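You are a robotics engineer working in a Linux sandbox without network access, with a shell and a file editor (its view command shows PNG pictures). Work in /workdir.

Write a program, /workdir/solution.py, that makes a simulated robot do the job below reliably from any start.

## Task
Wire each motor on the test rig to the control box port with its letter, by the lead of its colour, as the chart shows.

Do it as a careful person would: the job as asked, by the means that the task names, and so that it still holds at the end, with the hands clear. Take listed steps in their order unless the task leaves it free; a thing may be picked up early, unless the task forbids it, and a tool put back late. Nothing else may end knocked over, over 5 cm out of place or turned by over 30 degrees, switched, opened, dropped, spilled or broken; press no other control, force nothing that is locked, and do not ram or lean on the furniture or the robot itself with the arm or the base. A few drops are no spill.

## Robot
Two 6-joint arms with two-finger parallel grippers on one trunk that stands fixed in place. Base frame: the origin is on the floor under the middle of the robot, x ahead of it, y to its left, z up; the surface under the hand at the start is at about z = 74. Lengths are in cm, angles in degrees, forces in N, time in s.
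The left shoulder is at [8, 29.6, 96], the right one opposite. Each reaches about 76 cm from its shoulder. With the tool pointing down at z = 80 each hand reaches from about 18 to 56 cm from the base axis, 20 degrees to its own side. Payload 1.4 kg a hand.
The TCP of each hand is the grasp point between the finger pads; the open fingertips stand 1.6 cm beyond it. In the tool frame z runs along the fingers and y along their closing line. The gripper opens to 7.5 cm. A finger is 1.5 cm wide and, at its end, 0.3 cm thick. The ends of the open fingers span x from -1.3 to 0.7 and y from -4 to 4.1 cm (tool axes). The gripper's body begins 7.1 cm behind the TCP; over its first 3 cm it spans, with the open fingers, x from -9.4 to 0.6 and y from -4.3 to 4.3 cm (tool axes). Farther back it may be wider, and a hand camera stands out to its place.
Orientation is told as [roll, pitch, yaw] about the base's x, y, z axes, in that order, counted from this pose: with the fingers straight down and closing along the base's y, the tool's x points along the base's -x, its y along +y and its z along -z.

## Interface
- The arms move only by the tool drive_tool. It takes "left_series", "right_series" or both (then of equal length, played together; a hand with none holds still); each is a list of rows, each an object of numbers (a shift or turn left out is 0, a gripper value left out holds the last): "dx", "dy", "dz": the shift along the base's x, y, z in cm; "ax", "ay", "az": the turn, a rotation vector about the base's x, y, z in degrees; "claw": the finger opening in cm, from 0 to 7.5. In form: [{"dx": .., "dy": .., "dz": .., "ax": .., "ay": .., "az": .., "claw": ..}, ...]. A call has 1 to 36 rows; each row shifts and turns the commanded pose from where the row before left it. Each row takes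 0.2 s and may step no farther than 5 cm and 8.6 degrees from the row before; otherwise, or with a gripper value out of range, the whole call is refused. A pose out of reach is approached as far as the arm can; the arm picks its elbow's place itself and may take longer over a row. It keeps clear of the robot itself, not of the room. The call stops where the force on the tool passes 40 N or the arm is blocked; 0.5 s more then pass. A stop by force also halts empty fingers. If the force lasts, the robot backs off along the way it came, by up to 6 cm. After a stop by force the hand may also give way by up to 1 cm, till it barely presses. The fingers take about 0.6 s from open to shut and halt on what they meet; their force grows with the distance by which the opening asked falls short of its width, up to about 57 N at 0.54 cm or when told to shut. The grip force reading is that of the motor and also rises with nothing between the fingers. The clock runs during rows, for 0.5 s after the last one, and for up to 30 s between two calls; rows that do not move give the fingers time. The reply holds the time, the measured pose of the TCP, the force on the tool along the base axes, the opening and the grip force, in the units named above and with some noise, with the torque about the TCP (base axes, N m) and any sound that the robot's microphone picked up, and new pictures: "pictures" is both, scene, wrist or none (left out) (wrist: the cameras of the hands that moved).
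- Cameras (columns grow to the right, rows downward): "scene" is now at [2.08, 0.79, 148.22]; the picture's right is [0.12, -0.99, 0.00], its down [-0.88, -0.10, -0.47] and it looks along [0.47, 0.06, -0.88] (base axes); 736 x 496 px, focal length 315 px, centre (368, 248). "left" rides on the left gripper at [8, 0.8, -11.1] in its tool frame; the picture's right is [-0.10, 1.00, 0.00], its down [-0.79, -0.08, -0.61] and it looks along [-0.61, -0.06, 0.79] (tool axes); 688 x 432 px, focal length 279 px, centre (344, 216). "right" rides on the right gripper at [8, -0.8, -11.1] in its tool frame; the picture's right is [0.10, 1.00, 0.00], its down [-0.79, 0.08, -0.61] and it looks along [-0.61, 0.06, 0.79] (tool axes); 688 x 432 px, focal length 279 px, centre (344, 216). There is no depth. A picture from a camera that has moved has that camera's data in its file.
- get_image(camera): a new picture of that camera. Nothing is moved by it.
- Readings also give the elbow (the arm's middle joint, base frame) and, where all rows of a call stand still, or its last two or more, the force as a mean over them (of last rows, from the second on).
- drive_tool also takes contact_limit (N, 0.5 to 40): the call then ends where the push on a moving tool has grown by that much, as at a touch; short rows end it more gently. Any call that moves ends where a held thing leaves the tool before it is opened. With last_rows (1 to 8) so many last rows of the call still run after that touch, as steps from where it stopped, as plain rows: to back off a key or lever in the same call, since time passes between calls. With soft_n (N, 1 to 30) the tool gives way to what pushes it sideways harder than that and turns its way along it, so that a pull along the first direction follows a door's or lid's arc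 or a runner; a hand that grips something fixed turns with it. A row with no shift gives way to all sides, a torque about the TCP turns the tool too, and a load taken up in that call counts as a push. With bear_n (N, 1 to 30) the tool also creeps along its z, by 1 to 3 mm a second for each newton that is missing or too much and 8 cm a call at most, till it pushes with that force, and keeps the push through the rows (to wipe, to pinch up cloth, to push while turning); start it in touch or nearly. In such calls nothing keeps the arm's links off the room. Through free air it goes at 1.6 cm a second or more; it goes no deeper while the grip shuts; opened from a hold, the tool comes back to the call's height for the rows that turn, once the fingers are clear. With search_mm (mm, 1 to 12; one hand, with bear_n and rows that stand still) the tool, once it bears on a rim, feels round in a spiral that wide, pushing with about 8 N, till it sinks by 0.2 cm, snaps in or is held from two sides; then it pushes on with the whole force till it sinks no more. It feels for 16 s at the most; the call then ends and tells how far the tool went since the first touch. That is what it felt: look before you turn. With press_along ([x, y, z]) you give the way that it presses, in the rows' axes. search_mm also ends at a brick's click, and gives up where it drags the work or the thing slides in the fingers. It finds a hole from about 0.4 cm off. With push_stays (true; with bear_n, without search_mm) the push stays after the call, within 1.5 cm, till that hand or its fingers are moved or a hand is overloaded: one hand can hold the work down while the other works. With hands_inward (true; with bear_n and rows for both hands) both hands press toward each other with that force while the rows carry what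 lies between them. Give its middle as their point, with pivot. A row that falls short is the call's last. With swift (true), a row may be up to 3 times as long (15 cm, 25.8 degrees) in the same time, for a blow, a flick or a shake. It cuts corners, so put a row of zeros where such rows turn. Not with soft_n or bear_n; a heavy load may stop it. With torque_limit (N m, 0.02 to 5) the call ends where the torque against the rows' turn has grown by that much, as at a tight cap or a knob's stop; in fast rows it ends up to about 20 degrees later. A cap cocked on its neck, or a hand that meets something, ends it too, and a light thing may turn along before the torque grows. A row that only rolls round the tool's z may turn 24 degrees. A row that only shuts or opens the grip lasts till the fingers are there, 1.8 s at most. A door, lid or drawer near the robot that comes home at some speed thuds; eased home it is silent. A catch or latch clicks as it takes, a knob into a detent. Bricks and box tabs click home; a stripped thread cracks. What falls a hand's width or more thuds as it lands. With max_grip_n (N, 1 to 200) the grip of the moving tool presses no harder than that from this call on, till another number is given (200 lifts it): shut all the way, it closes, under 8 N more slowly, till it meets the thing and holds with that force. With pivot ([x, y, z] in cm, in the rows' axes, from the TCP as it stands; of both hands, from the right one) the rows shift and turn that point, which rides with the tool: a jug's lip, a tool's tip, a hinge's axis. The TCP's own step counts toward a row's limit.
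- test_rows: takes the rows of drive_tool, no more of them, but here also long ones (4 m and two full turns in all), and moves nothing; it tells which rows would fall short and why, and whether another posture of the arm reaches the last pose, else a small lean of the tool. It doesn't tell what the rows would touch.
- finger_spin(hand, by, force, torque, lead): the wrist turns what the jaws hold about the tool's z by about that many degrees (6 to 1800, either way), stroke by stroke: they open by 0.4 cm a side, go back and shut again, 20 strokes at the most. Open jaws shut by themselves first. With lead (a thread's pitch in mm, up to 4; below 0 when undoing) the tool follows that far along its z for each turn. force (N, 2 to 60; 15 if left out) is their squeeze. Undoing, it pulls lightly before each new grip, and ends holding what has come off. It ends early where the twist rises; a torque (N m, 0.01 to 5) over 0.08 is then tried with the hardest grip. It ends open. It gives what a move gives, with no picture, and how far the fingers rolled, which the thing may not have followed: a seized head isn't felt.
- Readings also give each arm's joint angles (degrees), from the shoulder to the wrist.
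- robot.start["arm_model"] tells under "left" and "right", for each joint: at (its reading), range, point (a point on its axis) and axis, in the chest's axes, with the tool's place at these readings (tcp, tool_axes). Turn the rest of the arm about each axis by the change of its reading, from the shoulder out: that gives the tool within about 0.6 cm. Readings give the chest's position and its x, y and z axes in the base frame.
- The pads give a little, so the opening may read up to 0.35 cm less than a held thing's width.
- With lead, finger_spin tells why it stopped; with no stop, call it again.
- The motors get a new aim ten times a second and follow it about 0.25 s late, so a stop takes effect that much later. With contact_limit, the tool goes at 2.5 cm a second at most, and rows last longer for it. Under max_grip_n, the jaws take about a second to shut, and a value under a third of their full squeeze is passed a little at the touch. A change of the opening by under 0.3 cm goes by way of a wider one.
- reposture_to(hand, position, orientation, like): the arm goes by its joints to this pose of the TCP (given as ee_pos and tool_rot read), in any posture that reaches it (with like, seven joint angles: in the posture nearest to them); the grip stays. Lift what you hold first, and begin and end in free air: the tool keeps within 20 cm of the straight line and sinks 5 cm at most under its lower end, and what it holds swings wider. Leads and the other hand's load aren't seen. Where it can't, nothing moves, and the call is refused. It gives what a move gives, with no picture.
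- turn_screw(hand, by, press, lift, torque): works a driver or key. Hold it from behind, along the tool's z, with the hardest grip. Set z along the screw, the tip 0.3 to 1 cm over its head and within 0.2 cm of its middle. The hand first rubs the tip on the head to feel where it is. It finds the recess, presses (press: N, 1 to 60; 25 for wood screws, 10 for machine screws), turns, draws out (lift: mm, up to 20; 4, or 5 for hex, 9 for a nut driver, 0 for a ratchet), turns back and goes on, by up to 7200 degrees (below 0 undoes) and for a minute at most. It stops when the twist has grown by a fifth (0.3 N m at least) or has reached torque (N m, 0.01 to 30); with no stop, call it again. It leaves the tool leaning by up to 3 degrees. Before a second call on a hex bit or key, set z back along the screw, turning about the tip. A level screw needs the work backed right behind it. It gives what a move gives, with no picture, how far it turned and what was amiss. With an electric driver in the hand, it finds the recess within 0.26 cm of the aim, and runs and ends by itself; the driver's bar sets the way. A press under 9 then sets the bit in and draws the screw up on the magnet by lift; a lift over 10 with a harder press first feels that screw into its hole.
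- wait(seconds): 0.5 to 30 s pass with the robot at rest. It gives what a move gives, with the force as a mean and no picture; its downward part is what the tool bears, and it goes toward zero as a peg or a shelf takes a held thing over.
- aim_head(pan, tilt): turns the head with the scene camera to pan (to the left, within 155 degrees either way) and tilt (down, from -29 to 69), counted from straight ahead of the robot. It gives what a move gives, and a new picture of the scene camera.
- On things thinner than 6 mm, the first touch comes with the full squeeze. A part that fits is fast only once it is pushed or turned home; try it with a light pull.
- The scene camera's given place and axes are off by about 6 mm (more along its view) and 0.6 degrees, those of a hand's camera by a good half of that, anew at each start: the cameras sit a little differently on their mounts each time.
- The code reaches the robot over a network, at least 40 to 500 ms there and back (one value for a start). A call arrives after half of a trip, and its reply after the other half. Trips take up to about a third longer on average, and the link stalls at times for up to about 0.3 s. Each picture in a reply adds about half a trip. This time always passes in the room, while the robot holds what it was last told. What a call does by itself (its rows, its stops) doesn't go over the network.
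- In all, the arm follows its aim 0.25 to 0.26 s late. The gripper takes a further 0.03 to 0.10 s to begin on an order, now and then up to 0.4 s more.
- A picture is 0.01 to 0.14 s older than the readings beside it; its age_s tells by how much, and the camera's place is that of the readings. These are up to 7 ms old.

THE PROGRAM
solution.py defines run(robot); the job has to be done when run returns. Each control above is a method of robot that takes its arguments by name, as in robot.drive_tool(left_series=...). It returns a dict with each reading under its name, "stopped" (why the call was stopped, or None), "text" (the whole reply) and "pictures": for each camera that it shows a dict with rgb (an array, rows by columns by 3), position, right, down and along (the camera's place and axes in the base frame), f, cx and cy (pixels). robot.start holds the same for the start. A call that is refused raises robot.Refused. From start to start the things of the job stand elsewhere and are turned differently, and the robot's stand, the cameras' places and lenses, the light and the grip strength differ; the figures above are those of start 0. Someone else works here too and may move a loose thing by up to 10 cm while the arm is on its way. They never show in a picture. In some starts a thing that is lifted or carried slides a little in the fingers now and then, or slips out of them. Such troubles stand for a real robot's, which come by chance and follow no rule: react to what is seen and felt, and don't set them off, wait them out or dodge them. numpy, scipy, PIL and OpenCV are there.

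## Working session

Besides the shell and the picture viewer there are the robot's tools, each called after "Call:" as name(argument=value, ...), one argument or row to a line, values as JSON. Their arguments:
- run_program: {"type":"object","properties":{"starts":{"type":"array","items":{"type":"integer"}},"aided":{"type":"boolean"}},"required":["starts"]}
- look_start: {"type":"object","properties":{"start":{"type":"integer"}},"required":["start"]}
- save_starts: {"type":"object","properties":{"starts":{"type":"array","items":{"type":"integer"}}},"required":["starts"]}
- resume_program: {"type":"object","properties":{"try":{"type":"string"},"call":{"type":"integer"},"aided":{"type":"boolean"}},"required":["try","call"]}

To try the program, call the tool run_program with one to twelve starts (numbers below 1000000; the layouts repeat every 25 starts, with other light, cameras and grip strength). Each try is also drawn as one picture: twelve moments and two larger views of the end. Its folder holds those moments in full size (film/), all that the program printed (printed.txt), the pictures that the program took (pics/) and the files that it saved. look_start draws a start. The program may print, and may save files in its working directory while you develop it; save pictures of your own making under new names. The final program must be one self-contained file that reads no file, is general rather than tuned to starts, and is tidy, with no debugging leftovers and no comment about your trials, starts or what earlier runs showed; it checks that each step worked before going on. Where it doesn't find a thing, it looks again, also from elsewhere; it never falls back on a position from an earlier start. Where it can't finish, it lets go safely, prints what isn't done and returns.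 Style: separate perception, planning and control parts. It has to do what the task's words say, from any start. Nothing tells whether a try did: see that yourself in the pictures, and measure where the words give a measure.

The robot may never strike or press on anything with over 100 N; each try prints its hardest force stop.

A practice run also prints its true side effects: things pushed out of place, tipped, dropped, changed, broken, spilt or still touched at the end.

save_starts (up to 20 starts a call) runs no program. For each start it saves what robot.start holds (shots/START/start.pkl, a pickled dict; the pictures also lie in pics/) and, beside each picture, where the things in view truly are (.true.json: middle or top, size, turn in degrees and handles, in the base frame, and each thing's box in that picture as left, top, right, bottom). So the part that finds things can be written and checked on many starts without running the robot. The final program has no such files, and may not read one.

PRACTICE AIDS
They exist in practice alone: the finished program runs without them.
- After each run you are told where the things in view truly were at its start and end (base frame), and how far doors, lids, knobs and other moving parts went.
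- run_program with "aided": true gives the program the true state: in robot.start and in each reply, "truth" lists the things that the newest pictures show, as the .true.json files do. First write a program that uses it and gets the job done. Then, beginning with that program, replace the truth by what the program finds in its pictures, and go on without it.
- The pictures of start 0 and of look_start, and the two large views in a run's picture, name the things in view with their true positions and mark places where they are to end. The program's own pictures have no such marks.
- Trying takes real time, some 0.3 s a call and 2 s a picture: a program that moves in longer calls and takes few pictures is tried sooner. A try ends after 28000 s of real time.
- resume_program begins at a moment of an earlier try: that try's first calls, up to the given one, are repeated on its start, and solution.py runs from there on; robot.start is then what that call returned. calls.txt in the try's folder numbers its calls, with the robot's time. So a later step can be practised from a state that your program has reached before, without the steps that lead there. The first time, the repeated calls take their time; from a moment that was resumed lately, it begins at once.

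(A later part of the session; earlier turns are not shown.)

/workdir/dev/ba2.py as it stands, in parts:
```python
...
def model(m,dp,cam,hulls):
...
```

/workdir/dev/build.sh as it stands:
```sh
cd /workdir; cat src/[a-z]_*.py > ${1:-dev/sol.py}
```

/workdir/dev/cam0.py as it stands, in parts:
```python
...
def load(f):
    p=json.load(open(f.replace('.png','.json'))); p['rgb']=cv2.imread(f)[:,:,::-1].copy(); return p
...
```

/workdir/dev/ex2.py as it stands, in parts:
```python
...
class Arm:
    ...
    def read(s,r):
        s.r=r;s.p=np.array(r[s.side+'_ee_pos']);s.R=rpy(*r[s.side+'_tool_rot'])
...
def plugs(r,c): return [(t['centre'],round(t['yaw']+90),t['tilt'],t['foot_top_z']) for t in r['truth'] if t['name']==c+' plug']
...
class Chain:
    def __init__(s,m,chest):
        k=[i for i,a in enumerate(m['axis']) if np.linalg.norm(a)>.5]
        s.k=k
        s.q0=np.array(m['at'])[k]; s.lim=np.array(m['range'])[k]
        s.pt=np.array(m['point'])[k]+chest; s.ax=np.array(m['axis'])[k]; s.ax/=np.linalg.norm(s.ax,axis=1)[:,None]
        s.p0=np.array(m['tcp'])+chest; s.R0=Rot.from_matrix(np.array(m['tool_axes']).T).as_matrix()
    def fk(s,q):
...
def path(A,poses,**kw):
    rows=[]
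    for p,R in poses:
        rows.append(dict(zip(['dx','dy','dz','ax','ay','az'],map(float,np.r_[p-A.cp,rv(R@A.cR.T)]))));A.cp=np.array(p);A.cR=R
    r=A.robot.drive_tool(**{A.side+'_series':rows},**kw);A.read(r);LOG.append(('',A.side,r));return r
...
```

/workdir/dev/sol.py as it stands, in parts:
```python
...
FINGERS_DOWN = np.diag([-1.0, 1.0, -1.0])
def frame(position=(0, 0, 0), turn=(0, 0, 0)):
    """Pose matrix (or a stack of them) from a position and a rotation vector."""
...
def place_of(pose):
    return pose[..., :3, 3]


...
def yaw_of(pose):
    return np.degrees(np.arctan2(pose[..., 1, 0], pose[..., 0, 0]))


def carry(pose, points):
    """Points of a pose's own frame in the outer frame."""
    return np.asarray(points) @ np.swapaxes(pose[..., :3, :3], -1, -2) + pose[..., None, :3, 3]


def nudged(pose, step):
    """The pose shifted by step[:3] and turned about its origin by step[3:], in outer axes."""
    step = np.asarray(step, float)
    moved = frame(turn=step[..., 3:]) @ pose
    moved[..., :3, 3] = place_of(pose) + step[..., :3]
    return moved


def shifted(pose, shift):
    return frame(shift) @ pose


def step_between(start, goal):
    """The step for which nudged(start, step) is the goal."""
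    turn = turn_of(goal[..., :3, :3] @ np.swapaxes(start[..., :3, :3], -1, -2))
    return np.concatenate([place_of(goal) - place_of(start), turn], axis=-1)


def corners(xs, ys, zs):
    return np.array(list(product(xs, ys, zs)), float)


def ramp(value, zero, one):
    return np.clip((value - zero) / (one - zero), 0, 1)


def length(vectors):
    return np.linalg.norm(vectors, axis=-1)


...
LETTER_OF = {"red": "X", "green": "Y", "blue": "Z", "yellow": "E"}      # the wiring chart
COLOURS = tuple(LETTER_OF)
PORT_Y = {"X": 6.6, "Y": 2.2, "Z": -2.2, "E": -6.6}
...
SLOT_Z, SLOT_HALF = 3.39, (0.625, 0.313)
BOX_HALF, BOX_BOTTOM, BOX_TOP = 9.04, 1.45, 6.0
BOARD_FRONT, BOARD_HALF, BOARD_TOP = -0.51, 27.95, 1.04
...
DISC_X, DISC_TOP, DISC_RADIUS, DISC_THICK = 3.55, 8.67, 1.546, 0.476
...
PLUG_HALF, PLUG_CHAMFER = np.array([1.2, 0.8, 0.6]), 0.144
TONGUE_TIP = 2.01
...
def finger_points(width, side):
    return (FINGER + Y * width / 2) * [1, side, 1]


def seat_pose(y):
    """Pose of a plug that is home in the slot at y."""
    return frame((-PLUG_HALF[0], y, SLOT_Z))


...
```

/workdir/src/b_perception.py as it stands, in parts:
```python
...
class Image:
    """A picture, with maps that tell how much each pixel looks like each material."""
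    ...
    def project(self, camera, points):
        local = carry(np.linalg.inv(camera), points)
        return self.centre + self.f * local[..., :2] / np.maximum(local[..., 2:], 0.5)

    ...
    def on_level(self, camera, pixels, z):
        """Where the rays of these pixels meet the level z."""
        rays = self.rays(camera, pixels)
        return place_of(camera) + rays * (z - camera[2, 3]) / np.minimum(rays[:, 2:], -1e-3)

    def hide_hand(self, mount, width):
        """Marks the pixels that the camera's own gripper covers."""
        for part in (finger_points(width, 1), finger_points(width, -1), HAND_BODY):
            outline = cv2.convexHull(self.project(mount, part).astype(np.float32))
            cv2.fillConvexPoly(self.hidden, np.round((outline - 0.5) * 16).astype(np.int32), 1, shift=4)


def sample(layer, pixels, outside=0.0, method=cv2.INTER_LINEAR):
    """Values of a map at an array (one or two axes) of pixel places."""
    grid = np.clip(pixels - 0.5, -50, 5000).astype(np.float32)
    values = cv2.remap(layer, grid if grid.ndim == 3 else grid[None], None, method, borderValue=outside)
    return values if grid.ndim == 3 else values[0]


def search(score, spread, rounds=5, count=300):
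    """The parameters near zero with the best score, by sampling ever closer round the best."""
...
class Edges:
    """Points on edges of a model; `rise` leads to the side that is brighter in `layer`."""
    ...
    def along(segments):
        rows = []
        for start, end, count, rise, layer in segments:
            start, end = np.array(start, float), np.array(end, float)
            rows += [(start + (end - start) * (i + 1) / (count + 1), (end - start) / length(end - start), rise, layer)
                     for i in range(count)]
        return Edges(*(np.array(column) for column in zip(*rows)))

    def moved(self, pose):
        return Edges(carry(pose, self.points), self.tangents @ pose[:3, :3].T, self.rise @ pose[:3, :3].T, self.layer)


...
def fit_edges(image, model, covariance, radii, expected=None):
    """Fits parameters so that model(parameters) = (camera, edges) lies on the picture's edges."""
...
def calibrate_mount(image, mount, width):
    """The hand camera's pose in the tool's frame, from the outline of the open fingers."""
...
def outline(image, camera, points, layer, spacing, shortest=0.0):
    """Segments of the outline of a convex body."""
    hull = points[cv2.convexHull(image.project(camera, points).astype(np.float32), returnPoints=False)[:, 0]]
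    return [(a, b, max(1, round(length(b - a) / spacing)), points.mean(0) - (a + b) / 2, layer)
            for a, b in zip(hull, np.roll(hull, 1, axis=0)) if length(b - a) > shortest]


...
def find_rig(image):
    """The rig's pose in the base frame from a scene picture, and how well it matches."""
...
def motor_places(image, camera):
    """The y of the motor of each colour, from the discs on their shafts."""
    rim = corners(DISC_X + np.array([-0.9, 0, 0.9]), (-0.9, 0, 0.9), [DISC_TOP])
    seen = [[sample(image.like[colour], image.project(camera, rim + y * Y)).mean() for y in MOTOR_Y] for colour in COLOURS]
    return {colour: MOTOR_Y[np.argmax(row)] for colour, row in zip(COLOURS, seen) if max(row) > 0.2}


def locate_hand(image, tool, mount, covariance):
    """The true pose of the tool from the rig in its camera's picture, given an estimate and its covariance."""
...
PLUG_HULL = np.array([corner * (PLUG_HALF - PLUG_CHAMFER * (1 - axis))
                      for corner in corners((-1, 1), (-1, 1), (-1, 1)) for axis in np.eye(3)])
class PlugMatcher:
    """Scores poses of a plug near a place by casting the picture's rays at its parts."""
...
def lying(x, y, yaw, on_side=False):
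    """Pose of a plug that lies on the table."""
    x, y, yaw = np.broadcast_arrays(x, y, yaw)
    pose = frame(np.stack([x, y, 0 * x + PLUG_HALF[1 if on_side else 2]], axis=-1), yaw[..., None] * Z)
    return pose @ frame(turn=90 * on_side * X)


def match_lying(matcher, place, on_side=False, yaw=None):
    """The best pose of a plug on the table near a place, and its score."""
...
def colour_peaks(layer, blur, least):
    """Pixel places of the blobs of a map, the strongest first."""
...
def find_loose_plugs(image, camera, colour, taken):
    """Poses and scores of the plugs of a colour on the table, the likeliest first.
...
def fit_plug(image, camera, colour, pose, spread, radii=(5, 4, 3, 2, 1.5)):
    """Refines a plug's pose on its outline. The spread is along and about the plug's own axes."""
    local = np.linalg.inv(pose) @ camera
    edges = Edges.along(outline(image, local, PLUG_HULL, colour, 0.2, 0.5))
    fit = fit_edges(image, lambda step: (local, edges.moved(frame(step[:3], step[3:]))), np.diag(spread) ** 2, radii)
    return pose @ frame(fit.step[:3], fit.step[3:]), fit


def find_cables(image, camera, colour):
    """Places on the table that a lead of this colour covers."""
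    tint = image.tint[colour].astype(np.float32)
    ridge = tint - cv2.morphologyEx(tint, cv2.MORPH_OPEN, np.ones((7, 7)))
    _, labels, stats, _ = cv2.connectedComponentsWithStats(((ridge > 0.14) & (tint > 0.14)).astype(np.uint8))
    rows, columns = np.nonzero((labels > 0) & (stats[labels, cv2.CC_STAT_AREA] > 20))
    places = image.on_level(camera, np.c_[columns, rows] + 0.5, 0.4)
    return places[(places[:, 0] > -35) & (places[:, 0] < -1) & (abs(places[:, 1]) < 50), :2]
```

```bash
cd /workdir; python - <<'EOF'
s=open('src/b_perception.py').read()
a=s.index('def find_cables(')
s=s[:a]+'''def find_plug_near(image, camera, colour, expected, within):
    """The plug on the table that a hand's picture shows nearest to an expected pose: (pose, on its side) or None."""
    scale = image.f / length(place_of(expected) - place_of(camera))
    peaks = colour_peaks(image.like[colour], 0.45 * scale, 0.6)
    places = image.on_level(camera, peaks, 0.65) if len(peaks) else np.zeros((0, 3))
    away = length(places - place_of(expected))
    for index in np.argsort(away)[:3]:
        if away[index] > within:
            break
        matcher = PlugMatcher(image, camera, colour, places[index])
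        (flat, flat_score), (side, side_score) = (match_lying(matcher, places[index], on_side, yaw_of(expected))
                                                  for on_side in (False, True))
        if max(flat_score, side_score) > 2.0:
            on_side = side_score > flat_score
            spread = (0.5, 0.04, 0.5, 3, 8, 2) if on_side else (0.5, 0.5, 0.04, 3, 2, 8)
            return fit_plug(image, camera, colour, side if on_side else flat, spread)[0], on_side
    return None


def find_held_plug(image, mount, colour, expected, spread):
    """The pose, in the tool's frame, of the plug between the fingers, or None."""
    matcher = PlugMatcher(image, mount, colour, place_of(expected))
    spread = np.array(spread)

    def score(steps, _):
        return matcher(expected @ frame(steps[:, :3], steps[:, 3:])) - 0.03 * ((steps / spread) ** 2).sum(1)

    step, match = search(score, 1.5 * spread, rounds=4, count=96)
    if match < 1.0:
        return None
    local = np.linalg.inv(expected) @ mount
    edges = Edges.along(outline(image, local, PLUG_HULL, colour, 0.12, 0.5))
    fit = fit_edges(image, lambda change: (local, edges.moved(frame((step + change)[:3], (step + change)[3:]))),
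                    np.diag(spread) ** 2, (4, 3, 2, 1.5), -step)
    DBG('held', step, step + fit.step, round(match, 1), fit.matched, fit.visible)  # DBG
    return expected @ frame((step + fit.step)[:3], (step + fit.step)[3:]) if fit.matched >= 6 else None


def sits_in_slot(image, camera, colour, y):
    """Whether a scene picture shows a plug of this colour at the slot."""
    body = carry(seat_pose(y), corners((-0.9, -0.2), (-0.3, 0.3), [0.5]))
    return sample(image.like[colour], image.project(camera, body)).mean() > 0.4


def find_cables(image, camera):
    """For each colour, the places on the table that its lead covers."""
    covered, places = np.zeros(image.hidden.shape, np.uint8), {}
    for colour in ("blue", "green", "red", "yellow"):
        tint = image.tint[colour].astype(np.float32)
        ridge = tint - cv2.morphologyEx(tint, cv2.MORPH_OPEN, np.ones((7, 7)))
        mask = (ridge > 0.14) & (tint > 0.14) & (cv2.dilate(covered, np.ones((3, 3))) == 0)
        _, labels, stats, _ = cv2.connectedComponentsWithStats(mask.astype(np.uint8))
        rows, columns = np.nonzero(mask & (stats[labels, cv2.CC_STAT_AREA] > 12))
        covered[rows, columns] = 1
        points = image.on_level(camera, np.c_[columns, rows] + 0.5, 0.4)
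        places[colour] = points[(points[:, 0] > -35) & (points[:, 0] < -1) & (abs(points[:, 1]) < 50), :2]
    return places


'''
open('src/b_perception.py','w').write(s)
EOF
cat > src/c_planning.py <<'EOF'
# ======================================================================================
# Planning
# ======================================================================================

class Kinematics:
    """One arm's joints, in the rig's frame."""

    STIFFNESS = np.array([80.0, 80.0, 80.0, 10.0, 10.0, 10.0])      # of the joints, N m a radian

    def __init__(self, model, chest):
        self.used = [i for i, axis in enumerate(model["axis"]) if length(np.array(axis)) > 0.5]
        self.home = np.array(model["at"])[self.used]
        self.limits = np.array(model["range"])[self.used].T
        self.points = carry(chest, np.array(model["point"])[self.used])
        axes = np.array(model["axis"])[self.used] @ chest[:3, :3].T
        self.axes = axes / length(axes)[:, None]
        tool = frame(model["tcp"])
        tool[:3, :3] = Rotation.from_matrix(np.array(model["tool_axes"]).T).as_matrix()
        self.tool = chest @ tool

    def forward(self, joints):
        """The tool's pose and its Jacobian (cm and degrees for each degree)."""
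        pose, axes, points = np.broadcast_to(np.eye(4), joints.shape[:-1] + (4, 4)), [], []
        for i, (axis, point) in enumerate(zip(self.axes, self.points)):
            axes.append(pose[..., :3, :3] @ axis)
            points.append(carry(pose, [point])[..., 0, :])
            pose = pose @ frame(point, (joints[..., i, None] - self.home[i]) * axis) @ frame(-point)
        pose, axes, points = pose @ self.tool, np.stack(axes, -2), np.stack(points, -2)
        levers = np.radians(np.cross(axes, place_of(pose)[..., None, :] - points))
        return pose, np.swapaxes(np.concatenate([levers, axes], -1), -1, -2)

    def inverse(self, poses, joints=None):
        """Joint angles for poses, and by how many degrees they stay off their limits (below 0: out of reach)."""
        joints = np.broadcast_to(self.home if joints is None else joints, poses.shape[:-2] + (6,))
        weight = np.array([1, 1, 1, 0.3, 0.3, 0.3])
        for _ in range(30):
            reached, jacobian = self.forward(joints)
            error, jacobian = step_between(reached, poses) * weight, jacobian * weight[:, None]
            if length(error).max() < 0.01:
                break
            across = np.swapaxes(jacobian, -1, -2)
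            change = np.linalg.solve(across @ jacobian + 3e-4 * np.eye(6), across @ error[..., None])[..., 0]
            joints = np.clip(joints + change / np.maximum(1, abs(change).max(-1, keepdims=True) / 20), *self.limits)
        room = np.minimum(joints - self.limits[0], self.limits[1] - joints - [0, 0, 22, 0, 0, 0]).min(-1)
        return joints, np.where(length(error) < 0.1, room, -1)

    def sag(self, joints, force, point):
        """By how far the aim must lead the tool for the soft joints to push with this force at a point."""
        pose, jacobian = self.forward(joints)
        wrench = np.r_[force, np.radians(np.cross(point - place_of(pose), force))]
        torque = np.degrees(jacobian.T @ wrench) / 100
        return step_between(pose, self.forward(joints + np.degrees(torque / self.STIFFNESS))[0])


GRIP = frame((-0.8, 0, 1.1), -30 * Y)                   # the tool in the plug's frame
GRIP[:3, :3] = GRIP[:3, :3] @ FINGERS_DOWN
GRIPS = {"forward": GRIP, "reversed": frame(turn=180 * Z) @ GRIP}
HAND_POINTS = np.vstack([corners((-9.4, -4.5, 0.7), (-5, 0, 5), (-6.5, -11)), corners((5, 10.5), (-3.5, 3.5), (-8.5, -14)),
                         finger_points(3.4, 1), finger_points(3.4, -1)])
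LONGEST_SPAN, EASY_SPAN, SEATED_SPAN, LEAST_GAP = 23.0, 17.0, 27.0, 4.5
SPOTS = lying(*np.array([*product((-7, -10, -13, -16), np.arange(-27, 40, 1.5), (0, -25, 25)),
                         *product([-14], np.arange(-24, 34, 1.5), (-80, 80))], float).T)


def clear_of_rig(tools):
    points = carry(tools, HAND_POINTS)
    x, y, z = np.moveaxis(points, -1, 0)
    height = np.select([x > 9, x > 1.3, x > -0.2, x > -0.8], [22, DISC_TOP + 0.6, BOX_TOP + 0.3, BOARD_TOP + 0.2], -1)
    return ~((abs(y) < BOARD_HALF + 1) & (z < height)).any(-1)


@dataclass
class Lead:
    colour: str
    slots: tuple        # the y of its left and right slot
    seated: list        # whether a plug is home in each
    loose: list         # poses of its plugs on the table
    cable: np.ndarray   # places that it covers


@dataclass
class Move:
    colour: str
    side: str           # the arm
    plug: np.ndarray    # where the plug lies
    grip: np.ndarray    # the tool in the plug's frame, once it is held
    skew: float         # by how far the fingers turn the plug as they shut
    goal: np.ndarray    # where the plug is to be
    slot: object        # 0 or 1 where the goal is the lead's left or right slot, else None


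class Planner:
    """Finds the cheapest series of single plug moves that seats a lead, and gives its first move."""

    def __init__(self, arms):
        self.arms = arms
        self.ways = list(product(arms, GRIPS))
        self.spot_costs = {way: self.reach_cost(way, SPOTS, margin=12) for way in self.ways}
        self.failures = []
        self.current = None

    def reach_cost(self, way, plugs, margin):
        """What it costs to have a plug in these poses with an arm and a grip; infinite where it can't be."""
        side, grip = way
        tools = plugs @ GRIPS[grip]
        cost = np.full(len(plugs), np.inf)
        worth = clear_of_rig(tools) & (abs(yaw_of(tools @ np.linalg.inv(GRIP))) < 130)
        if worth.any():
            room = self.arms[side].room_at(tools[worth])
            cost[worth] = np.where(room > margin, 0.3 * ramp(room, margin + 15, margin), np.inf)
        return cost + 0.3 * (grip == "reversed")

    def note_failure(self, move):
        self.failures.append(move)

    def pick_cost(self, way, colour, plug):
        """The cost of taking a plug where it lies, and the best skew of the grip."""
        skews = np.array([0, -12, 12, -25, 25])
        cost = self.reach_cost(way, nudged(plug, np.outer(skews, np.r_[0, 0, 0, Z])), margin=3) + (skews / 30) ** 2
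        for move in self.failures:
            if move.colour == colour and length(place_of(move.plug) - place_of(plug)) < 2.5:
                same = move.side == way[0] and move.grip is GRIPS[way[1]]
                cost = cost + 0.3 + same * (0.4 + 0.5 * (skews == move.skew))
        return cost.min(), skews[cost.argmin()]

    @staticmethod
    def clutter(lead, leads):
        """For each spot, the cost of what lies near it."""
        cost = 0.15 * abs(yaw_of(SPOTS)) / 25 + 0.01 * abs(SPOTS[:, 0, 3] + 10)
        footprint = carry(SPOTS, np.outer((-2.2, -0.8, 0.6, 1.8), X))[..., None, :2]
        for other in leads:
            if other is lead:
                continue
            if len(other.cable):
                cost = cost + 1.5 * ramp(length(footprint - other.cable[::3]).min((1, 2)), 2.6, 0.8)
            for plug in other.loose:
                gap = length(footprint - carry(plug, np.outer((-1.2, 0.2, 1.6), X))[:, :2]).min((1, 2))
                cost = cost + np.where(gap < 2.6, np.inf, 0.6 * ramp(gap, 4.5, 2.6))
        return cost

    def plan_lead(self, lead, leads, ends):
        """The total cost and the first move, for the lead's plugs (None: seated) as left and right end.

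        Each end goes from where it lies (node 0) over spots to its slot (the last node)."""
        clutter = self.clutter(lead, leads)
        nodes, take, put, skews = [], [], [], {}
        for end, (plug, y) in enumerate(zip(ends, lead.slots)):
            seat = seat_pose(y)[None]
            nodes.append(seat if plug is None else np.concatenate([plug[None], SPOTS, seat]))
            take.append({}), put.append({})
            for way in self.ways if plug is not None else ():
                first, skews[end, way] = self.pick_cost(way, lead.colour, plug)
                home = self.arms[way[0]].seating_cost(y) if way[1] == "forward" else np.inf
                take[end][way] = np.r_[first, self.spot_costs[way], np.inf]
                put[end][way] = 1 + np.r_[np.inf, self.spot_costs[way] + clutter, home]

        apart = place_of(nodes[0])[:, None, :2] - place_of(nodes[1])[None, :, :2]
        span, longest = length(apart), np.full(apart.shape[:2], LONGEST_SPAN)
        longest[-1, :] = longest[:, -1] = LONGEST_SPAN + 1
        strain = 0.5 * ramp(span, EASY_SPAN, LONGEST_SPAN) + 2.5 * (apart[..., 1] < LEAST_GAP - 1) \
            + 0.4 * ramp(apart[..., 1], LEAST_GAP + 1.5, LEAST_GAP - 1) + np.where(span < LEAST_GAP, np.inf, 0)
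        beside_loose = np.where(span > longest, 3 + 0.5 * (span - longest), strain)
        beside_seated = np.where(span > SEATED_SPAN, np.inf, strain - 0.5 * ramp(span, EASY_SPAN, LONGEST_SPAN))
        arrival = [beside_loose.copy(), beside_loose.T.copy()]       # [end][its node, the other end's node]
        arrival[0][:, -1], arrival[1][:, -1] = beside_seated[:, -1], beside_seated[-1, :]

        to_go = np.full(span.shape, np.inf)
        to_go[-1, -1] = 0
        best = (np.inf, None)
        for _ in range(6):
            for end, table in enumerate((to_go, to_go.T)):
                for way in take[end]:
                    onward = table + arrival[end] + put[end][way][:, None]
                    np.minimum(table, take[end][way][:, None] + onward.min(0), out=table)
                    goal = onward[:, 0].argmin()
                    if take[end][way][0] + onward[goal, 0] < best[0]:
                        best = (take[end][way][0] + onward[goal, 0],
                                Move(lead.colour, way[0], ends[end], GRIPS[way[1]], skews[end, way], nodes[end][goal],
                                     end if goal == len(table) - 1 else None))
        return best

    def plan(self, lead, leads):
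        if any(lead.seated):
            return self.plan_lead(lead, leads, [None if seated else lead.loose[0] for seated in lead.seated])
        tails = [carry(plug, [-6 * X])[0] for plug in lead.loose]
        order = sorted(range(2), key=lambda i: -lead.loose[i][1, 3] - 0.0 * tails[i][1])
        return self.plan_lead(lead, leads, [lead.loose[i] for i in order])

    def next_move(self, leads):
        """The next move, or None where no lead that is still to be wired has one."""
        ready = [lead for lead in leads if not all(lead.seated) and len(lead.loose) + sum(lead.seated) == 2]

        def urgency(lead):
            failed = sum(move.colour == lead.colour for move in self.failures)
            way = np.mean([abs(plug[1, 3] - np.mean(lead.slots)) for plug in lead.loose])
            return failed // 3, lead.colour != self.current, way

        for lead in sorted(ready, key=urgency):
            cost, move = self.plan(lead, leads)
            DBG('plan', lead.colour, round(cost, 2))  # DBG
            if move is not None:
                self.current = lead.colour
                return move
        return None


EOF
cat > src/d_control.py <<'EOF'
# ======================================================================================
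# Control
# ======================================================================================

FAST, CARRY, GENTLE = 4.5, 2.0, 0.7         # cm a row
HOVER = np.array([-1.2, 0, 3.0])            # of the tool over a plug, in the grip's level axes
CARRY_HEIGHT, CARRY_X = 4.8, -6.5           # of a plug's middle on its way
HELD_WIDTH, SIDE_WIDTH = (1.3, 1.66), (0.9, 1.25)


class Setback(Exception):
    """A move did not go as it should; the hand is to let go and the table be looked at anew."""


class Arm:
    """Moves one hand by its true pose in the rig's frame, which its camera keeps track of.

    The readings are off by a misplacement of the rig and by joint offsets. A Kalman filter learns both."""

    LOCAL_ERROR = np.diag([0.15, 0.15, 0.15, 0.3, 0.5, 0.3]) ** 2

    def __init__(self, robot, side):
        self.robot, self.side, self.sign = robot, side, 1 if side == "left" else -1
        self.base = np.eye(4)       # the base frame in the rig's
        self.kinematics = self.mount = None
        self.offsets = np.zeros(12)
        self.covariance = np.diag([1.2, 1.2, 1.2, 0.1, 0.1, 1.5, 1.0, 0.8, 0.8, 2.5, 2.0, 3.0]) ** 2
        self.residual, self.residual_place = np.zeros(6), np.zeros(3)
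        self.seating_costs = {}
        self.reply = robot.start
        self.aim = self.reading

    def set_rig(self, rig):
        start = self.robot.start
        chest = frame(start["chest position"])
        chest[:3, :3] = np.array(start["chest axes"]).T
        self.aim = np.linalg.inv(rig) @ np.linalg.inv(self.base) @ self.aim
        self.base = np.linalg.inv(rig)
        self.kinematics = Kinematics(start["arm_model"][self.side], self.base @ chest)

    # ------------------------------------------------------------------------ where the hand is

    @property
    def reading(self):
        pose = frame(self.reply[self.side + "_ee_pos"])
        pose[:3, :3] = Rotation.from_euler("xyz", self.reply[self.side + "_tool_rot"], degrees=True).as_matrix() @ FINGERS_DOWN
        return self.base @ pose

    @property
    def joints(self):
        return np.array(self.reply[self.side + "_joint angles"])[self.kinematics.used]

    @property
    def width(self):
        return self.reply[self.side + "_gripper_width"]

    @property
    def pose(self):
        return nudged(self.reading, self.error_at(self.joints))

    def sensitivity(self, joints):
        """How the pose's error depends on the filter's offsets."""
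        pose, jacobian = self.kinematics.forward(joints)
        of_rig = np.eye(6)
        of_rig[:3, 3:] = np.radians(np.cross(np.eye(3), place_of(pose))).T
        return np.hstack([of_rig, jacobian]), place_of(pose)

    def error_at(self, joints):
        sensitivity, place = self.sensitivity(joints)
        return sensitivity @ self.offsets + self.residual * np.exp(-(length(place - self.residual_place) / 12) ** 2)

    def reading_for(self, pose):
        reading = nudged(pose, -self.error_at(self.joints))
        return nudged(pose, -self.error_at(self.kinematics.inverse(reading, self.joints)[0]))

    def room_at(self, poses):
        """By how many degrees the joints stay off their limits at these true poses."""
        readings = np.linalg.inv(frame(self.offsets[:3], self.offsets[3:6])) @ poses
        joints, room = self.kinematics.inverse(readings)
        low, high = self.kinematics.limits
        return np.minimum(room, np.minimum(joints - self.offsets[6:] - low, high - joints + self.offsets[6:]).min(-1))

    def seating_cost(self, y):
        if y not in self.seating_costs:
            room = self.room_at(seat_pose(y) @ GRIP)
            self.seating_costs[y] = 1.5 * ramp(room, 25, 2) if room > 2 else np.inf
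        return self.seating_costs[y]

    def look(self):
        """Finds the hand's pose from the rig in a picture of its camera, and gives that picture."""
        picture = (self.reply.get("pictures") or {}).get(self.side)
        image = Image(picture or self.robot.get_image(camera=self.side)["pictures"][self.side])
        if self.mount is None:
            mount, share = calibrate_mount(image, np.linalg.inv(self.reading) @ self.base @ image.given_pose, self.width)
            if share < 0.6:
                raise Setback("the fingers' outline is not clear")
            self.mount = mount
        image.hide_hand(self.mount, self.width + 0.12)
        sensitivity, place = self.sensitivity(self.joints)
        spread = sensitivity @ self.covariance @ sensitivity.T + self.LOCAL_ERROR
        pose, fit = locate_hand(image, self.pose, self.mount, spread)
        self.located = fit.matched >= max(30, 0.55 * fit.visible)
        DBG('look', self.side, place_of(pose), step_between(self.pose, pose), fit.matched, fit.visible)  # DBG
        if self.located:
            error = step_between(self.reading, pose)
            noise = 2 * np.linalg.inv(fit.information + 0.1 * np.linalg.inv(spread))
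            gain = self.covariance @ sensitivity.T @ np.linalg.inv(spread + noise)
            self.offsets = self.offsets + gain @ (error - sensitivity @ self.offsets)
            self.covariance = self.covariance - gain @ sensitivity @ self.covariance + 1e-3 * np.eye(12)
            self.residual, self.residual_place = error - sensitivity @ self.offsets, place
        return image

    @property
    def camera(self):
        return self.pose @ self.mount

    # ------------------------------------------------------------------------ moving

    def drive(self, aims, claw=None, picture=False, loaded=False):
        """Sends the aim, which is in the readings' terms, through these poses, one row each."""
        for first in range(0, len(aims), 36):
            rows = []
            for aim in aims[first:first + 36]:
                step = step_between(self.aim, aim).reshape(2, 3) @ self.base[:3, :3]
                rows.append(dict(zip(("dx", "dy", "dz", "ax", "ay", "az"), map(float, step.ravel()))))
                self.aim = aim
            if claw is not None:
                rows[0]["claw"] = float(claw)
            pictures = "wrist" if picture and first + 36 >= len(aims) else "none"
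            self.reply = self.robot.drive_tool(**{self.side + "_series": rows}, pictures=pictures)
            lag = step_between(self.reading, self.aim)
            if self.reply["stopped"] or not loaded and (length(lag[:3]) > 2.5 or length(lag[3:]) > 9):
                DBG('resync', self.reply["stopped"], lag)  # DBG
                self.aim = self.reading
                return False
        return True

    def line(self, start, goal, speed):
        step = step_between(start, goal)
        count = max(1, int(np.ceil(max(length(step[:3]) / speed, length(step[3:]) / min(8, 4 * speed)))))
        return list(nudged(start, np.outer(np.arange(1, count + 1) / count, step)))

    def go(self, *legs, claw=None, picture=False, rest=0):
        """Moves along straight legs, each a true pose and a speed."""
        aims = [self.aim]
        for pose, speed in legs:
            aims += self.line(aims[-1], self.reading_for(pose), speed)
        if not self.drive(aims[1:] + aims[-1:] * rest, claw, picture):
            raise Setback(f"the {self.side} arm fell short ({self.reply['stopped']})")

    def correct(self, error, picture=False):
        """Moves the aim on by a step that the hand is short of."""
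        aims = self.line(self.aim, nudged(self.aim, error), GENTLE)
        if not self.drive(aims + aims[-1:], picture=picture):
            raise Setback(f"the {self.side} arm is held up")

    def settle(self, goal, tolerance, tries=3):
        """Works the hand toward a pose against the joints' friction. Gives the shift that is left."""
        for _ in range(tries):
            error = step_between(self.pose, goal)
            if (abs(error[:3]) < tolerance).all() or length(step_between(self.aim, self.reading)[:3]) > 1.2:
                break
            self.correct(0.8 * error)
        return step_between(self.pose, goal)[:3]

    def set_claw(self, width, picture=False):
        self.drive([self.aim], claw=width, picture=picture, loaded=True)

    def park(self, rise=0.0):
        """Takes the hand up and aside, out of the scene camera's view of the table."""
        goal = self.base @ frame((28, 45 * self.sign, 98), -20 * Y) @ frame(turn=180 * Y)
        for _ in range(3):
            aims = [self.aim]
            if rise:
                aims += self.line(self.aim, shifted(self.aim, rise * (0.5 * Z - 0.6 * self.aim[:3, 2])), 1.2)
                aims += self.line(aims[-1], shifted(aims[-1], (-1, 0, 5)), FAST)
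            if self.drive((aims + self.line(aims[-1], goal, FAST))[1:]):
                return


class Hand:
    """What one arm does with a plug."""

    def __init__(self, arm):
        self.arm = arm
        self.colour = self.held = None      # of the plug in the fingers; its pose in the tool's frame

    def calibrate(self):
        """Lets the camera find the open fingers and the rig."""
        arm = self.arm
        middle = -arm.base[1, 3]
        for x, y, z in ((-14, 8, 13), (-12, 13, 11), (-16, 4, 15)):
            y = arm.sign * max(y, -arm.sign * middle - 3)
            arm.go((frame((x, y, z)) @ GRIP, FAST), claw=7.5, picture=True)
            try:
                arm.look()
            except Setback:
                continue
            if arm.located:
                break
        arm.park()

    def take(self, move, opening):
        """Grasps the move's plug and tells whether it lay on its side."""
        arm, plug = self.arm, move.plug

        def grasp_pose(plug):
            return frame(place_of(plug) * [1, 1, 0] + PLUG_HALF[2] * Z, (yaw_of(plug) + move.skew) * Z) @ move.grip

        def hover_pose(plug):
            grasp = grasp_pose(plug)
            return shifted(grasp, (grasp @ np.linalg.inv(GRIP))[:3, :3] @ HOVER)

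        arm.go((shifted(hover_pose(plug), 5 * Z), FAST), (hover_pose(plug), CARRY), claw=opening, picture=True)
        for _ in range(3):
            found = find_plug_near(arm.look(), arm.camera, move.colour, plug, within=3.0)
            if found is None:
                raise Setback(f"the {move.colour} plug is not where it was")
            change = step_between(grasp_pose(plug), grasp_pose(found[0]))
            plug, on_side = found
            DBG('plug', place_of(plug), yaw_of(plug), on_side, change)  # DBG
            if arm.room_at(grasp_pose(plug)) < 0 or not clear_of_rig(grasp_pose(plug)):
                raise Setback(f"the {move.colour} plug can't be reached this way")
            if length(change[:3]) < 1.5 and abs(change[5]) < 15:
                break
            arm.go((hover_pose(plug), CARRY), picture=True)

        grasp = grasp_pose(plug)
        arm.go((shifted(grasp, 1.6 * Z), 1.2), (grasp, GENTLE), rest=1)
        left = arm.settle(grasp, np.array([0.2, 0.2, 0.1]), tries=2)
        DBG('down', left)  # DBG
        if left[2] < -0.45:
            raise Setback("the fingers rest on something")
        arm.set_claw(0, picture=True)
        DBG('width', arm.width)  # DBG
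        self.colour = move.colour
        self.held = np.linalg.inv(move.grip)
        if SIDE_WIDTH[0] < arm.width < SIDE_WIDTH[1]:
            return True
        self.check_grip()
        image = arm.look()
        lay = np.linalg.inv(arm.pose) @ grasp @ np.linalg.inv(move.grip)
        self.held[[0, 2], 3] = lay[[0, 2], 3]
        self.see_held(image, (0.25, 0.05, 0.07, 0.7, 2, 1))
        return False

    def check_grip(self):
        if not HELD_WIDTH[0] < self.arm.width < HELD_WIDTH[1]:
            raise Setback(f"the fingers don't hold the {self.colour} plug (opening {self.arm.width})")

    def see_held(self, image, spread):
        held = find_held_plug(image, self.arm.mount, self.colour, self.held, spread)
        if held is None:
            raise Setback(f"the {self.colour} plug is not seen in the fingers")
        self.held = held

    def tool_for(self, plug):
        return plug @ np.linalg.inv(self.held)

    @property
    def plug(self):
        return self.arm.pose @ self.held

    def way_to(self, goal):
        """Legs that lift the plug and carry it over other leads to above a goal."""
        legs = []
        for plug in (self.plug, goal):
            above = plug.copy()
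            above[2, 3] = CARRY_HEIGHT
            if abs(plug[1, 3]) < BOARD_HALF + 3:
                above[0, 3] = min(plug[0, 3], CARRY_X)
            legs.append((self.tool_for(above), CARRY if legs else 1.2))
        return legs

    def lay_down(self, goal):
        arm = self.arm
        arm.go(*self.way_to(goal), (self.tool_for(shifted(goal, 1.2 * Z)), 1.2), (self.tool_for(goal), GENTLE), rest=1)
        arm.settle(self.tool_for(goal), np.array([1, 1, 0.2]), tries=1)
        self.let_go()

    def roll_flat(self, direction):
        """Tips a plug that lies on its side over onto a broad face."""
        arm, plug = self.arm, self.plug
        for roll in (50 * direction, -50 * direction):
            tipped = shifted(plug, 0.55 * Z) @ frame(turn=roll * X)
            if arm.room_at(self.tool_for(tipped)) > 2 and clear_of_rig(self.tool_for(tipped)):
                arm.go((self.tool_for(shifted(plug, 1.3 * Z)), GENTLE), (self.tool_for(shifted(tipped, 0.9 * Z)), CARRY),
                       (self.tool_for(tipped), GENTLE), rest=1)
                return self.let_go(3.2)
        raise Setback("the plug can't be tipped over here")

    def let_go(self, opening=2.7):
        self.arm.set_claw(opening)
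        self.colour = self.held = None

    def give_up(self):
        """Sets down what the fingers may hold, clear of the rig, and opens them."""
        arm = self.arm
        if arm.width < 2.0:
            if self.held is not None and arm.width > 0.2 and self.plug[2, 3] > 1.2:
                x, y, _ = place_of(self.plug)
                try:
                    down = lying(min(x, CARRY_X), y, yaw_of(self.plug))
                    arm.go((shifted(arm.pose, (down[0, 3] - x) * X), 1.2), (self.tool_for(shifted(down, 0.2 * Z)), GENTLE))
                except Setback:
                    pass
            self.let_go()

    # ------------------------------------------------------------------------ plugging in

    def plug_in(self, y):
        """Seats the held plug in the slot at y and lets go of it."""
        arm = self.arm

        def before(gap, offset=(0, 0)):
            """The plug's pose with its tongue this far from the face, on the camera's line of sight to the slot."""
            return frame((-TONGUE_TIP - gap, y + offset[0], SLOT_Z + 0.3 * gap + offset[1]))

        arm.go(*self.way_to(before(3)), (self.tool_for(before(1.6)), 1.2), picture=True, rest=1)
        for offset in ((0, 0), (0, 0), (0, 0.12), (0, -0.12), (0.12, 0), (-0.12, 0)):
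            self.sight((0.15, 0.05, 0.15, 0.7, 4, 1))
            arm.correct(step_between(arm.pose, self.tool_for(before(0.6, offset))), picture=True)
            self.sight((0.08, 0.03, 0.08, 0.5, 2, 0.7))
            left = arm.settle(self.tool_for(before(0.3, offset)), np.array([0.15, 0.05, 0.05]), tries=4)
            DBG('aligned', left, 'held', step_between(np.eye(4), GRIP @ self.held))  # DBG
            if self.push(y):
                self.let_go()
                return
            arm.go((self.tool_for(before(1.6)), GENTLE), picture=True, rest=1)
        raise Setback(f"the {self.colour} plug does not go in")

    def sight(self, spread):
        """Measures hand and plug anew before a slot."""
        self.check_grip()
        self.see_held(self.arm.look(), spread)
        slip = step_between(np.eye(4), GRIP @ self.held)
        if not self.arm.located:
            raise Setback("the rig is not seen")
        if slip[0] < -0.6 or length(slip[:3]) > 0.9 or abs(slip[4]) > 20:
            raise Setback(f"the {self.colour} plug has slid in the fingers")

    def push(self, y):
        """Pushes the plug straight ahead, ever harder, till it clicks. Backs off where it doesn't."""
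        arm = self.arm
        tip = carry(self.plug, [TONGUE_TIP * X])[0]
        start, joints = arm.aim, arm.joints
        touching = shifted(start, (0.15 - tip[0], 0, 0.3 * tip[0]))
        lever = place_of(arm.kinematics.forward(joints)[0]) + tip - place_of(arm.pose)
        aims, clicked, free = arm.line(start, touching, 0.25), False, True
        for force, depth, least in ((4, 0.2, -0.3), (9, 0.4, 0.2), (14, 0.7, 0.3), (19, 0.8, 0.4), (24, 0.8, 0)):
            goal = nudged(shifted(touching, depth * X), arm.kinematics.sag(joints, force * X, lever))
            aims += arm.line(aims[-1] if aims else arm.aim, goal, 1.0)
            free = arm.drive(aims + aims[-1:], loaded=True)
            aims = []
            clicked = bool(arm.reply.get("heard"))
            reach = carry(self.plug, [TONGUE_TIP * X])[0] - (0, y, SLOT_Z)
            DBG('push', force, reach, arm.reply.get("heard"), arm.reply["stopped"], arm.reply[arm.side + "_force"])  # DBG
            if clicked or not free or reach[0] < least or length(reach[1:]) > 0.6:
                break
        if free:
            arm.drive(arm.line(arm.aim, arm.reading if clicked else start, 1.5), loaded=True)
        return clicked


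class Job:
    """Looks, plans and acts until all leads are in."""

    def __init__(self, robot):
        self.robot = robot
        self.arms = {side: Arm(robot, side) for side in ("left", "right")}
        self.hands = {side: Hand(arm) for side, arm in self.arms.items()}
        self.rig = self.planner = None
        self.leads = []
        self.rolls = 0

    def prepare(self):
        for arm in self.arms.values():
            arm.park()
        for pan, tilt in ((0, 58), (15, 52), (-15, 52), (0, 45)):
            image = Image(self.robot.aim_head(pan=pan, tilt=tilt)["pictures"]["scene"])
            self.rig, match = find_rig(image)
            motors = motor_places(image, np.linalg.inv(self.rig) @ image.given_pose)
            if match > 0.55 and len(set(motors.values())) == len(COLOURS):
                break
        else:
            raise Setback("the rig is not found")
        DBG('rig', place_of(self.rig), match)  # DBG
        for colour, letter in LETTER_OF.items():
            slots = tuple(sorted((motors[colour], PORT_Y[letter]), reverse=True))
            self.leads.append(Lead(colour, slots, [False, False], [], np.zeros((0, 2))))
        for side, arm in self.arms.items():
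            arm.set_rig(self.rig)
            self.hands[side].calibrate()
        self.planner = Planner({side: arm for side, arm in self.arms.items() if arm.mount is not None})

    def survey(self):
        """Finds all plugs and cables in a new scene picture."""
        image = Image(self.robot.get_image(camera="scene")["pictures"]["scene"])
        camera = np.linalg.inv(self.rig) @ image.given_pose
        cables = find_cables(image, camera)
        for lead in self.leads:
            lead.seated = [seated and sits_in_slot(image, camera, lead.colour, y) for seated, y in zip(lead.seated, lead.slots)]
            found = find_loose_plugs(image, camera, lead.colour, [y for y, seated in zip(lead.slots, lead.seated) if seated])
            lead.loose = [pose for pose, score in found if score > 1.0][:2 - sum(lead.seated)]
            lead.cable = cables[lead.colour]
        DBG('survey', *[f"{l.colour[0]}{''.join('01'[int(s)] for s in l.seated)}" + ''.join(f"({p[0, 3]:.0f},{p[1, 3]:.0f},{yaw_of(p):.0f})" for p in l.loose) for l in self.leads])  # DBG

    def opening_for(self, plug):
        """How wide the fingers may open beside the other plugs."""
        others = [carry(np.linalg.inv(plug) @ other, corners((-1.2, 0, 1.2), (-0.8, 0.8), [0]))
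                  for lead in self.leads for other in lead.loose if other is not plug]
        points = np.vstack(others + [9 * Y])
        return float(np.clip(2 * abs(points[abs(points[:, 0]) < 2.0, 1]).min() - 1.4, 2.4, 3.4))

    def carry_out(self, move):
        hand = self.hands[move.side]
        DBG('MOVE', move.colour, move.side, place_of(move.plug)[:2], round(yaw_of(move.plug)), move.skew, '->', place_of(move.goal)[:2], round(yaw_of(move.goal)), move.slot, 't', hand.arm.reply['t'])  # DBG
        try:
            if hand.take(move, self.opening_for(move.plug)):
                self.rolls += 1
                hand.roll_flat((-1) ** self.rolls)
            elif move.slot is None:
                hand.lay_down(move.goal)
            else:
                lead = next(lead for lead in self.leads if lead.colour == move.colour)
                hand.plug_in(lead.slots[move.slot])
                lead.seated[move.slot] = True
        except Setback as setback:
            print(f"Trying anew: {setback}.")
            self.planner.note_failure(move)
            hand.give_up()
        hand.arm.park(rise=3.5)

    def work(self):
        self.prepare()
        for _ in range(45):
            self.survey()
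            if all(all(lead.seated) for lead in self.leads):
                return
            move = self.planner.next_move(self.leads)
            if move is None:
                raise Setback("no plug is found within reach")
            self.carry_out(move)
        raise Setback("too many moves")


def run(robot):
    job = Job(robot)
    try:
        job.work()
        print("All four motors are wired.")
    except Setback as setback:
        unwired = [lead.colour for lead in job.leads if not all(lead.seated)] or COLOURS
        print(f"Not done, as {setback}. Still to be plugged in: {', '.join(unwired)}.")
EOF
cat > src/e_debug.py <<'EOF'


np.set_printoptions(suppress=True, linewidth=200, precision=2)  # DBG
_LOG = []  # DBG
def DBG(*a):  # DBG
    with open('log.txt', 'a') as f: print(*a, file=f)  # DBG
EOF
sh dev/build.sh; cat > dev/t6.py <<'EOF'
import sys,pickle,glob,time; sys.path.insert(0,'dev')
import sol
from sol import *
sol.DBG=lambda *a:None
for d in sorted(glob.glob('runs/009_*')):
    LOG=pickle.load(open(d+'/log.pkl','rb'));st=pickle.load(open('shots/%s/start.pkl'%d.split('start')[1],'rb'))
    r0=[l[2] for l in LOG if l[0]=='scene'][0]
    class Rb:
        start=st
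        def get_image(s,camera): return r0
    job=Job(Rb());im=Image(r0['pictures']['scene']);job.rig,m=find_rig(im);motors=motor_places(im,np.linalg.inv(job.rig)@im.given_pose)
    for colour,letter in LETTER_OF.items(): job.leads.append(Lead(colour,tuple(sorted((motors[colour],PORT_Y[letter]),reverse=True)),[False,False],[],None))
    for a in job.arms.values(): a.set_rig(job.rig)
    t=time.time();P=Planner(job.arms);print(d,place_of(job.rig),'init',round(time.time()-t,2));job.survey()
    print({s:[round(float(a.room_at(seat_pose(y)@GRIP))) for y in(24,15.5,6.6,2.2,-2.2,-6.6,-15.5,-24)] for s,a in job.arms.items()})
    t=time.time();n=0;txt=''
    while n<30:
        m=P.next_move(job.leads)
        if m is None: break
        n+=1;l=[l for l in job.leads if l.colour==m.colour][0];l.loose=[p for p in l.loose if p is not m.plug];l.cable=np.zeros((0,2))
        if m.slot is None: l.loose.append(m.goal)
        else: l.seated[m.slot]=True
        txt+=f"{m.colour[0]}{m.side[0].upper()}{m.plug[1,3]:.0f}>"+(f"({m.goal[0,3]:.0f},{m.goal[1,3]:.0f},{yaw_of(m.goal):.0f}) " if m.slot is None else f"[{m.goal[1,3]:.0f}] ")
    print('  ',n,round((time.time()-t)/n,2),txt)
EOF
python dev/t6.py
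```

```text
runs/009_start1 [47.71  3.61 73.07] init 0.22
{'left': [30, 34, 46, 54, 63, 61, 36, -1], 'right': [-1, -1, 46, 56, 64, 59, 43, 34]}
   14 0.08 yL0>[-16] yL6>[-7] gL-5>(-7,8,0) gL-11>[2] gL8>[24] rL-17>(-7,-2,0) rR-23>(-7,-8,0) rL-2>[16] rL-8>[7] bL20>(-10,3,0) bL26>(-7,9,0) bL3>(-10,-9,0) bL9>[-2] bR-9>[-24] 
runs/009_start14 [53.82  1.98 73.74] init 0.18
{'left': [48, 54, 66, 63, 57, 47, -1, -1], 'right': [-1, -1, -1, 48, 57, 64, 59, 50]}
   16 0.09 yL6>(-16,-2,0) yL9>(-7,4,0) yR-2>[-16] yL4>[-7] gL-6>(-10,8,0) gL-11>[2] gL8>[24] rR-19>(-10,-3,0) rR-25>(-7,-8,0) rL-3>[16] rL-8>[7] bL21>(-10,4,0) bL27>(-10,10,0) bL4>(-10,-8,0) bL10>[-2] bR-8>[-24] 
runs/009_start16 [53.66 -6.95 73.79] init 0.23
{'left': [53, 66, 56, 47, -1, -1, -1, -1], 'right': [-1, 13, 58, 65, 65, 58, 50, 48]}
   16 0.09 gL3>(-7,9,0) gL-3>[2] gL9>[24] yL11>(-10,-3,0) yL15>(-7,3,0) yR-3>[-16] yR3>[-7] rR-14>(-10,-2,0) rR-19>(-7,-8,0) rL-2>[16] rR-8>[7] bL22>(-10,4,0) bL25>(-10,10,0) bL4>(-10,-8,0) bR10>[-2] bR-8>[-24] 
runs/009_start2 [51.9  -2.32 72.21] init 0.23
{'left': [45, 53, 68, 62, 54, 35, -1, -1], 'right': [-1, -1, 54, 62, 68, 59, 47, 41]}
   14 0.08 yR-0>[-16] yL6>[-7] gL-4>(-10,8,0) gL-10>[2] gL8>[24] bR17>(-10,4,0) bL23>(-10,10,0) bL4>(-10,-8,0) bL10>[-2] bR-8>[-24] rR-20>(-10,-3,0) rR-26>(-7,-8,0) rL-3>[16] rL-8>[7] 
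runs/009_start5 [52.19  3.11 74.11] init 0.24
{'left': [44, 48, 59, 67, 61, 53, -1, -1], 'right': [-1, -1, 12, 48, 57, 64, 55, 46]}
   15 0.09 yL4>(-7,-12,0) yL9>[-7] yR-12>[-16] gL-2>(-10,9,0) gL-7>[2] gL9>[24] rL-14>(-10,-2,0) rR-19>(-7,-8,0) rL-2>[16] rL-8>[7] bL17>(-10,4,0) bL22>(-10,10,0) bL4>(-10,-8,0) bL10>[-2] bR-8>[-24] 
runs/009_start7 [ 52.55 -12.57  74.61] init 0.24
{'left': [59, 62, 45, -1, -1, -1, -1, -1], 'right': [-1, 51, 66, 60, 54, 49, 44, 45]}
   13 0.1 gL-1>(-16,8,0) gR-6>[2] gL8>[24] yR5>(-7,-6,0) yL11>(-7,0,0) yR-6>[-16] yR0>[-7] rR-11>(-10,0,0) rR-17>(-7,-6,0) rL0>[16] rR-6>[7] bR26>[-2] bR20>[-24] 
```

```bash
cd /workdir; python - <<'EOF'
s=open('src/c_planning.py').read()
s=s.replace('''        self.tool = chest @ tool
''','''        self.tool = chest @ tool
        upper, fore = np.diff(self.points[1:4], axis=0)
        bend = np.degrees(np.arccos(upper @ fore / length(upper) / length(fore)))
        self.limits[0, 2] = max(self.limits[0, 2], self.home[2] - bend + 15)        # the elbow stays a little bent
''')
s=s.replace('self.limits[1] - joints - [0, 0, 22, 0, 0, 0]','self.limits[1] - joints')
s=s.replace('margin=12','margin=20').replace('2.5 * (apart','6 * (apart').replace('3 + 0.5 * (span - longest)','4 + 0.5 * (span - longest)')
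open('src/c_planning.py','w').write(s)
EOF
sh dev/build.sh; python dev/t6.py; sh dev/build.sh solution.py
```

```text
runs/009_start1 [47.71  3.61 73.07] init 0.25
{'left': [52, 56, 68, 71, 61, 49, 9, -1], 'right': [-1, -1, 22, 41, 54, 65, 65, 56]}
   14 0.09 yR0>[-16] yL6>[-7] gL-5>(-10,8,0) gL-11>[2] gL8>[24] rR-17>(-7,-2,0) rR-23>(-7,-8,0) rL-2>[16] rL-8>[7] bL20>(-10,4,0) bL26>(-10,10,0) bL4>(-10,-8,0) bL10>[-2] bR-8>[-24] 
runs/009_start14 [53.82  1.98 73.74] init 0.18
{'left': [70, 70, 58, 49, 37, 20, -1, -1], 'right': [-1, -1, -1, 22, 38, 50, 66, 72]}
   16 0.09 yL6>(-16,-2,0) yL9>(-7,4,0) yR-2>[-16] yR4>[-7] gL-6>(-10,8,0) gL-11>[2] gL8>[24] rR-19>(-10,-3,0) rR-25>(-7,-8,0) rL-3>[16] rL-8>[7] bL21>(-10,4,0) bL27>(-10,10,0) bL4>(-10,-8,0) bL10>[-2] bR-8>[-24] 
runs/009_start16 [53.66 -6.95 73.79] init 0.25
{'left': [71, 59, 37, 20, -1, -1, -1, -1], 'right': [-1, -1, 40, 51, 60, 66, 72, 70]}
   16 0.09 gL3>(-7,9,0) gR-3>[2] gL9>[24] yL11>(-10,-3,0) yL15>(-7,3,0) yR-3>[-16] yR3>[-7] rR-14>(-10,-2,0) rR-19>(-7,-8,0) rL-2>[16] rR-8>[7] bL22>(-10,4,0) bL25>(-10,10,0) bR4>(-10,-8,0) bR10>[-2] bR-8>[-24] 
runs/009_start2 [51.9  -2.32 72.21] init 0.23
{'left': [67, 71, 56, 45, 31, 8, -1, -1], 'right': [-1, -1, 31, 45, 56, 65, 69, 63]}
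   14 0.08 yR-0>[-16] yR6>[-7] gL-4>(-10,8,0) gR-10>[2] gL8>[24] bL17>(-10,4,0) bL23>(-10,10,0) bL4>(-10,-8,0) bL10>[-2] bR-8>[-24] rR-20>(-10,-3,0) rR-26>(-7,-8,0) rL-3>[16] rL-8>[7] 
runs/009_start5 [52.19  3.11 74.11] init 0.26
{'left': [66, 70, 65, 57, 46, 33, -1, -1], 'right': [-1, -1, -1, 24, 41, 52, 69, 68]}
   15 0.09 yR4>(-7,-12,0) yL9>[-7] yR-12>[-16] gL-2>(-10,9,0) gL-7>[2] gL9>[24] rL-14>(-10,-2,0) rR-19>(-7,-8,0) rL-2>[16] rL-8>[7] bL17>(-10,4,0) bL22>(-10,10,0) bL4>(-10,-8,0) bL10>[-2] bR-8>[-24] 
runs/009_start7 [ 52.55 -12.57  74.61] init 0.25
{'left': [65, 49, 20, -1, -1, -1, -1, -1], 'right': [-1, 31, 56, 64, 71, 71, 66, 67]}
   16 0.09 gL-1>(-16,8,0) gR-6>[2] gL8>[24] yR5>(-10,-6,0) yR11>(-7,0,0) yR-6>[-16] yR0>[-7] rR-11>(-10,0,0) rR-17>(-7,-6,0) rL0>[16] rR-6>[7] bL20>(-10,4,0) bL26>(-10,10,0) bR4>(-10,-8,0) bR10>[-2] bR-8>[-24] 
```

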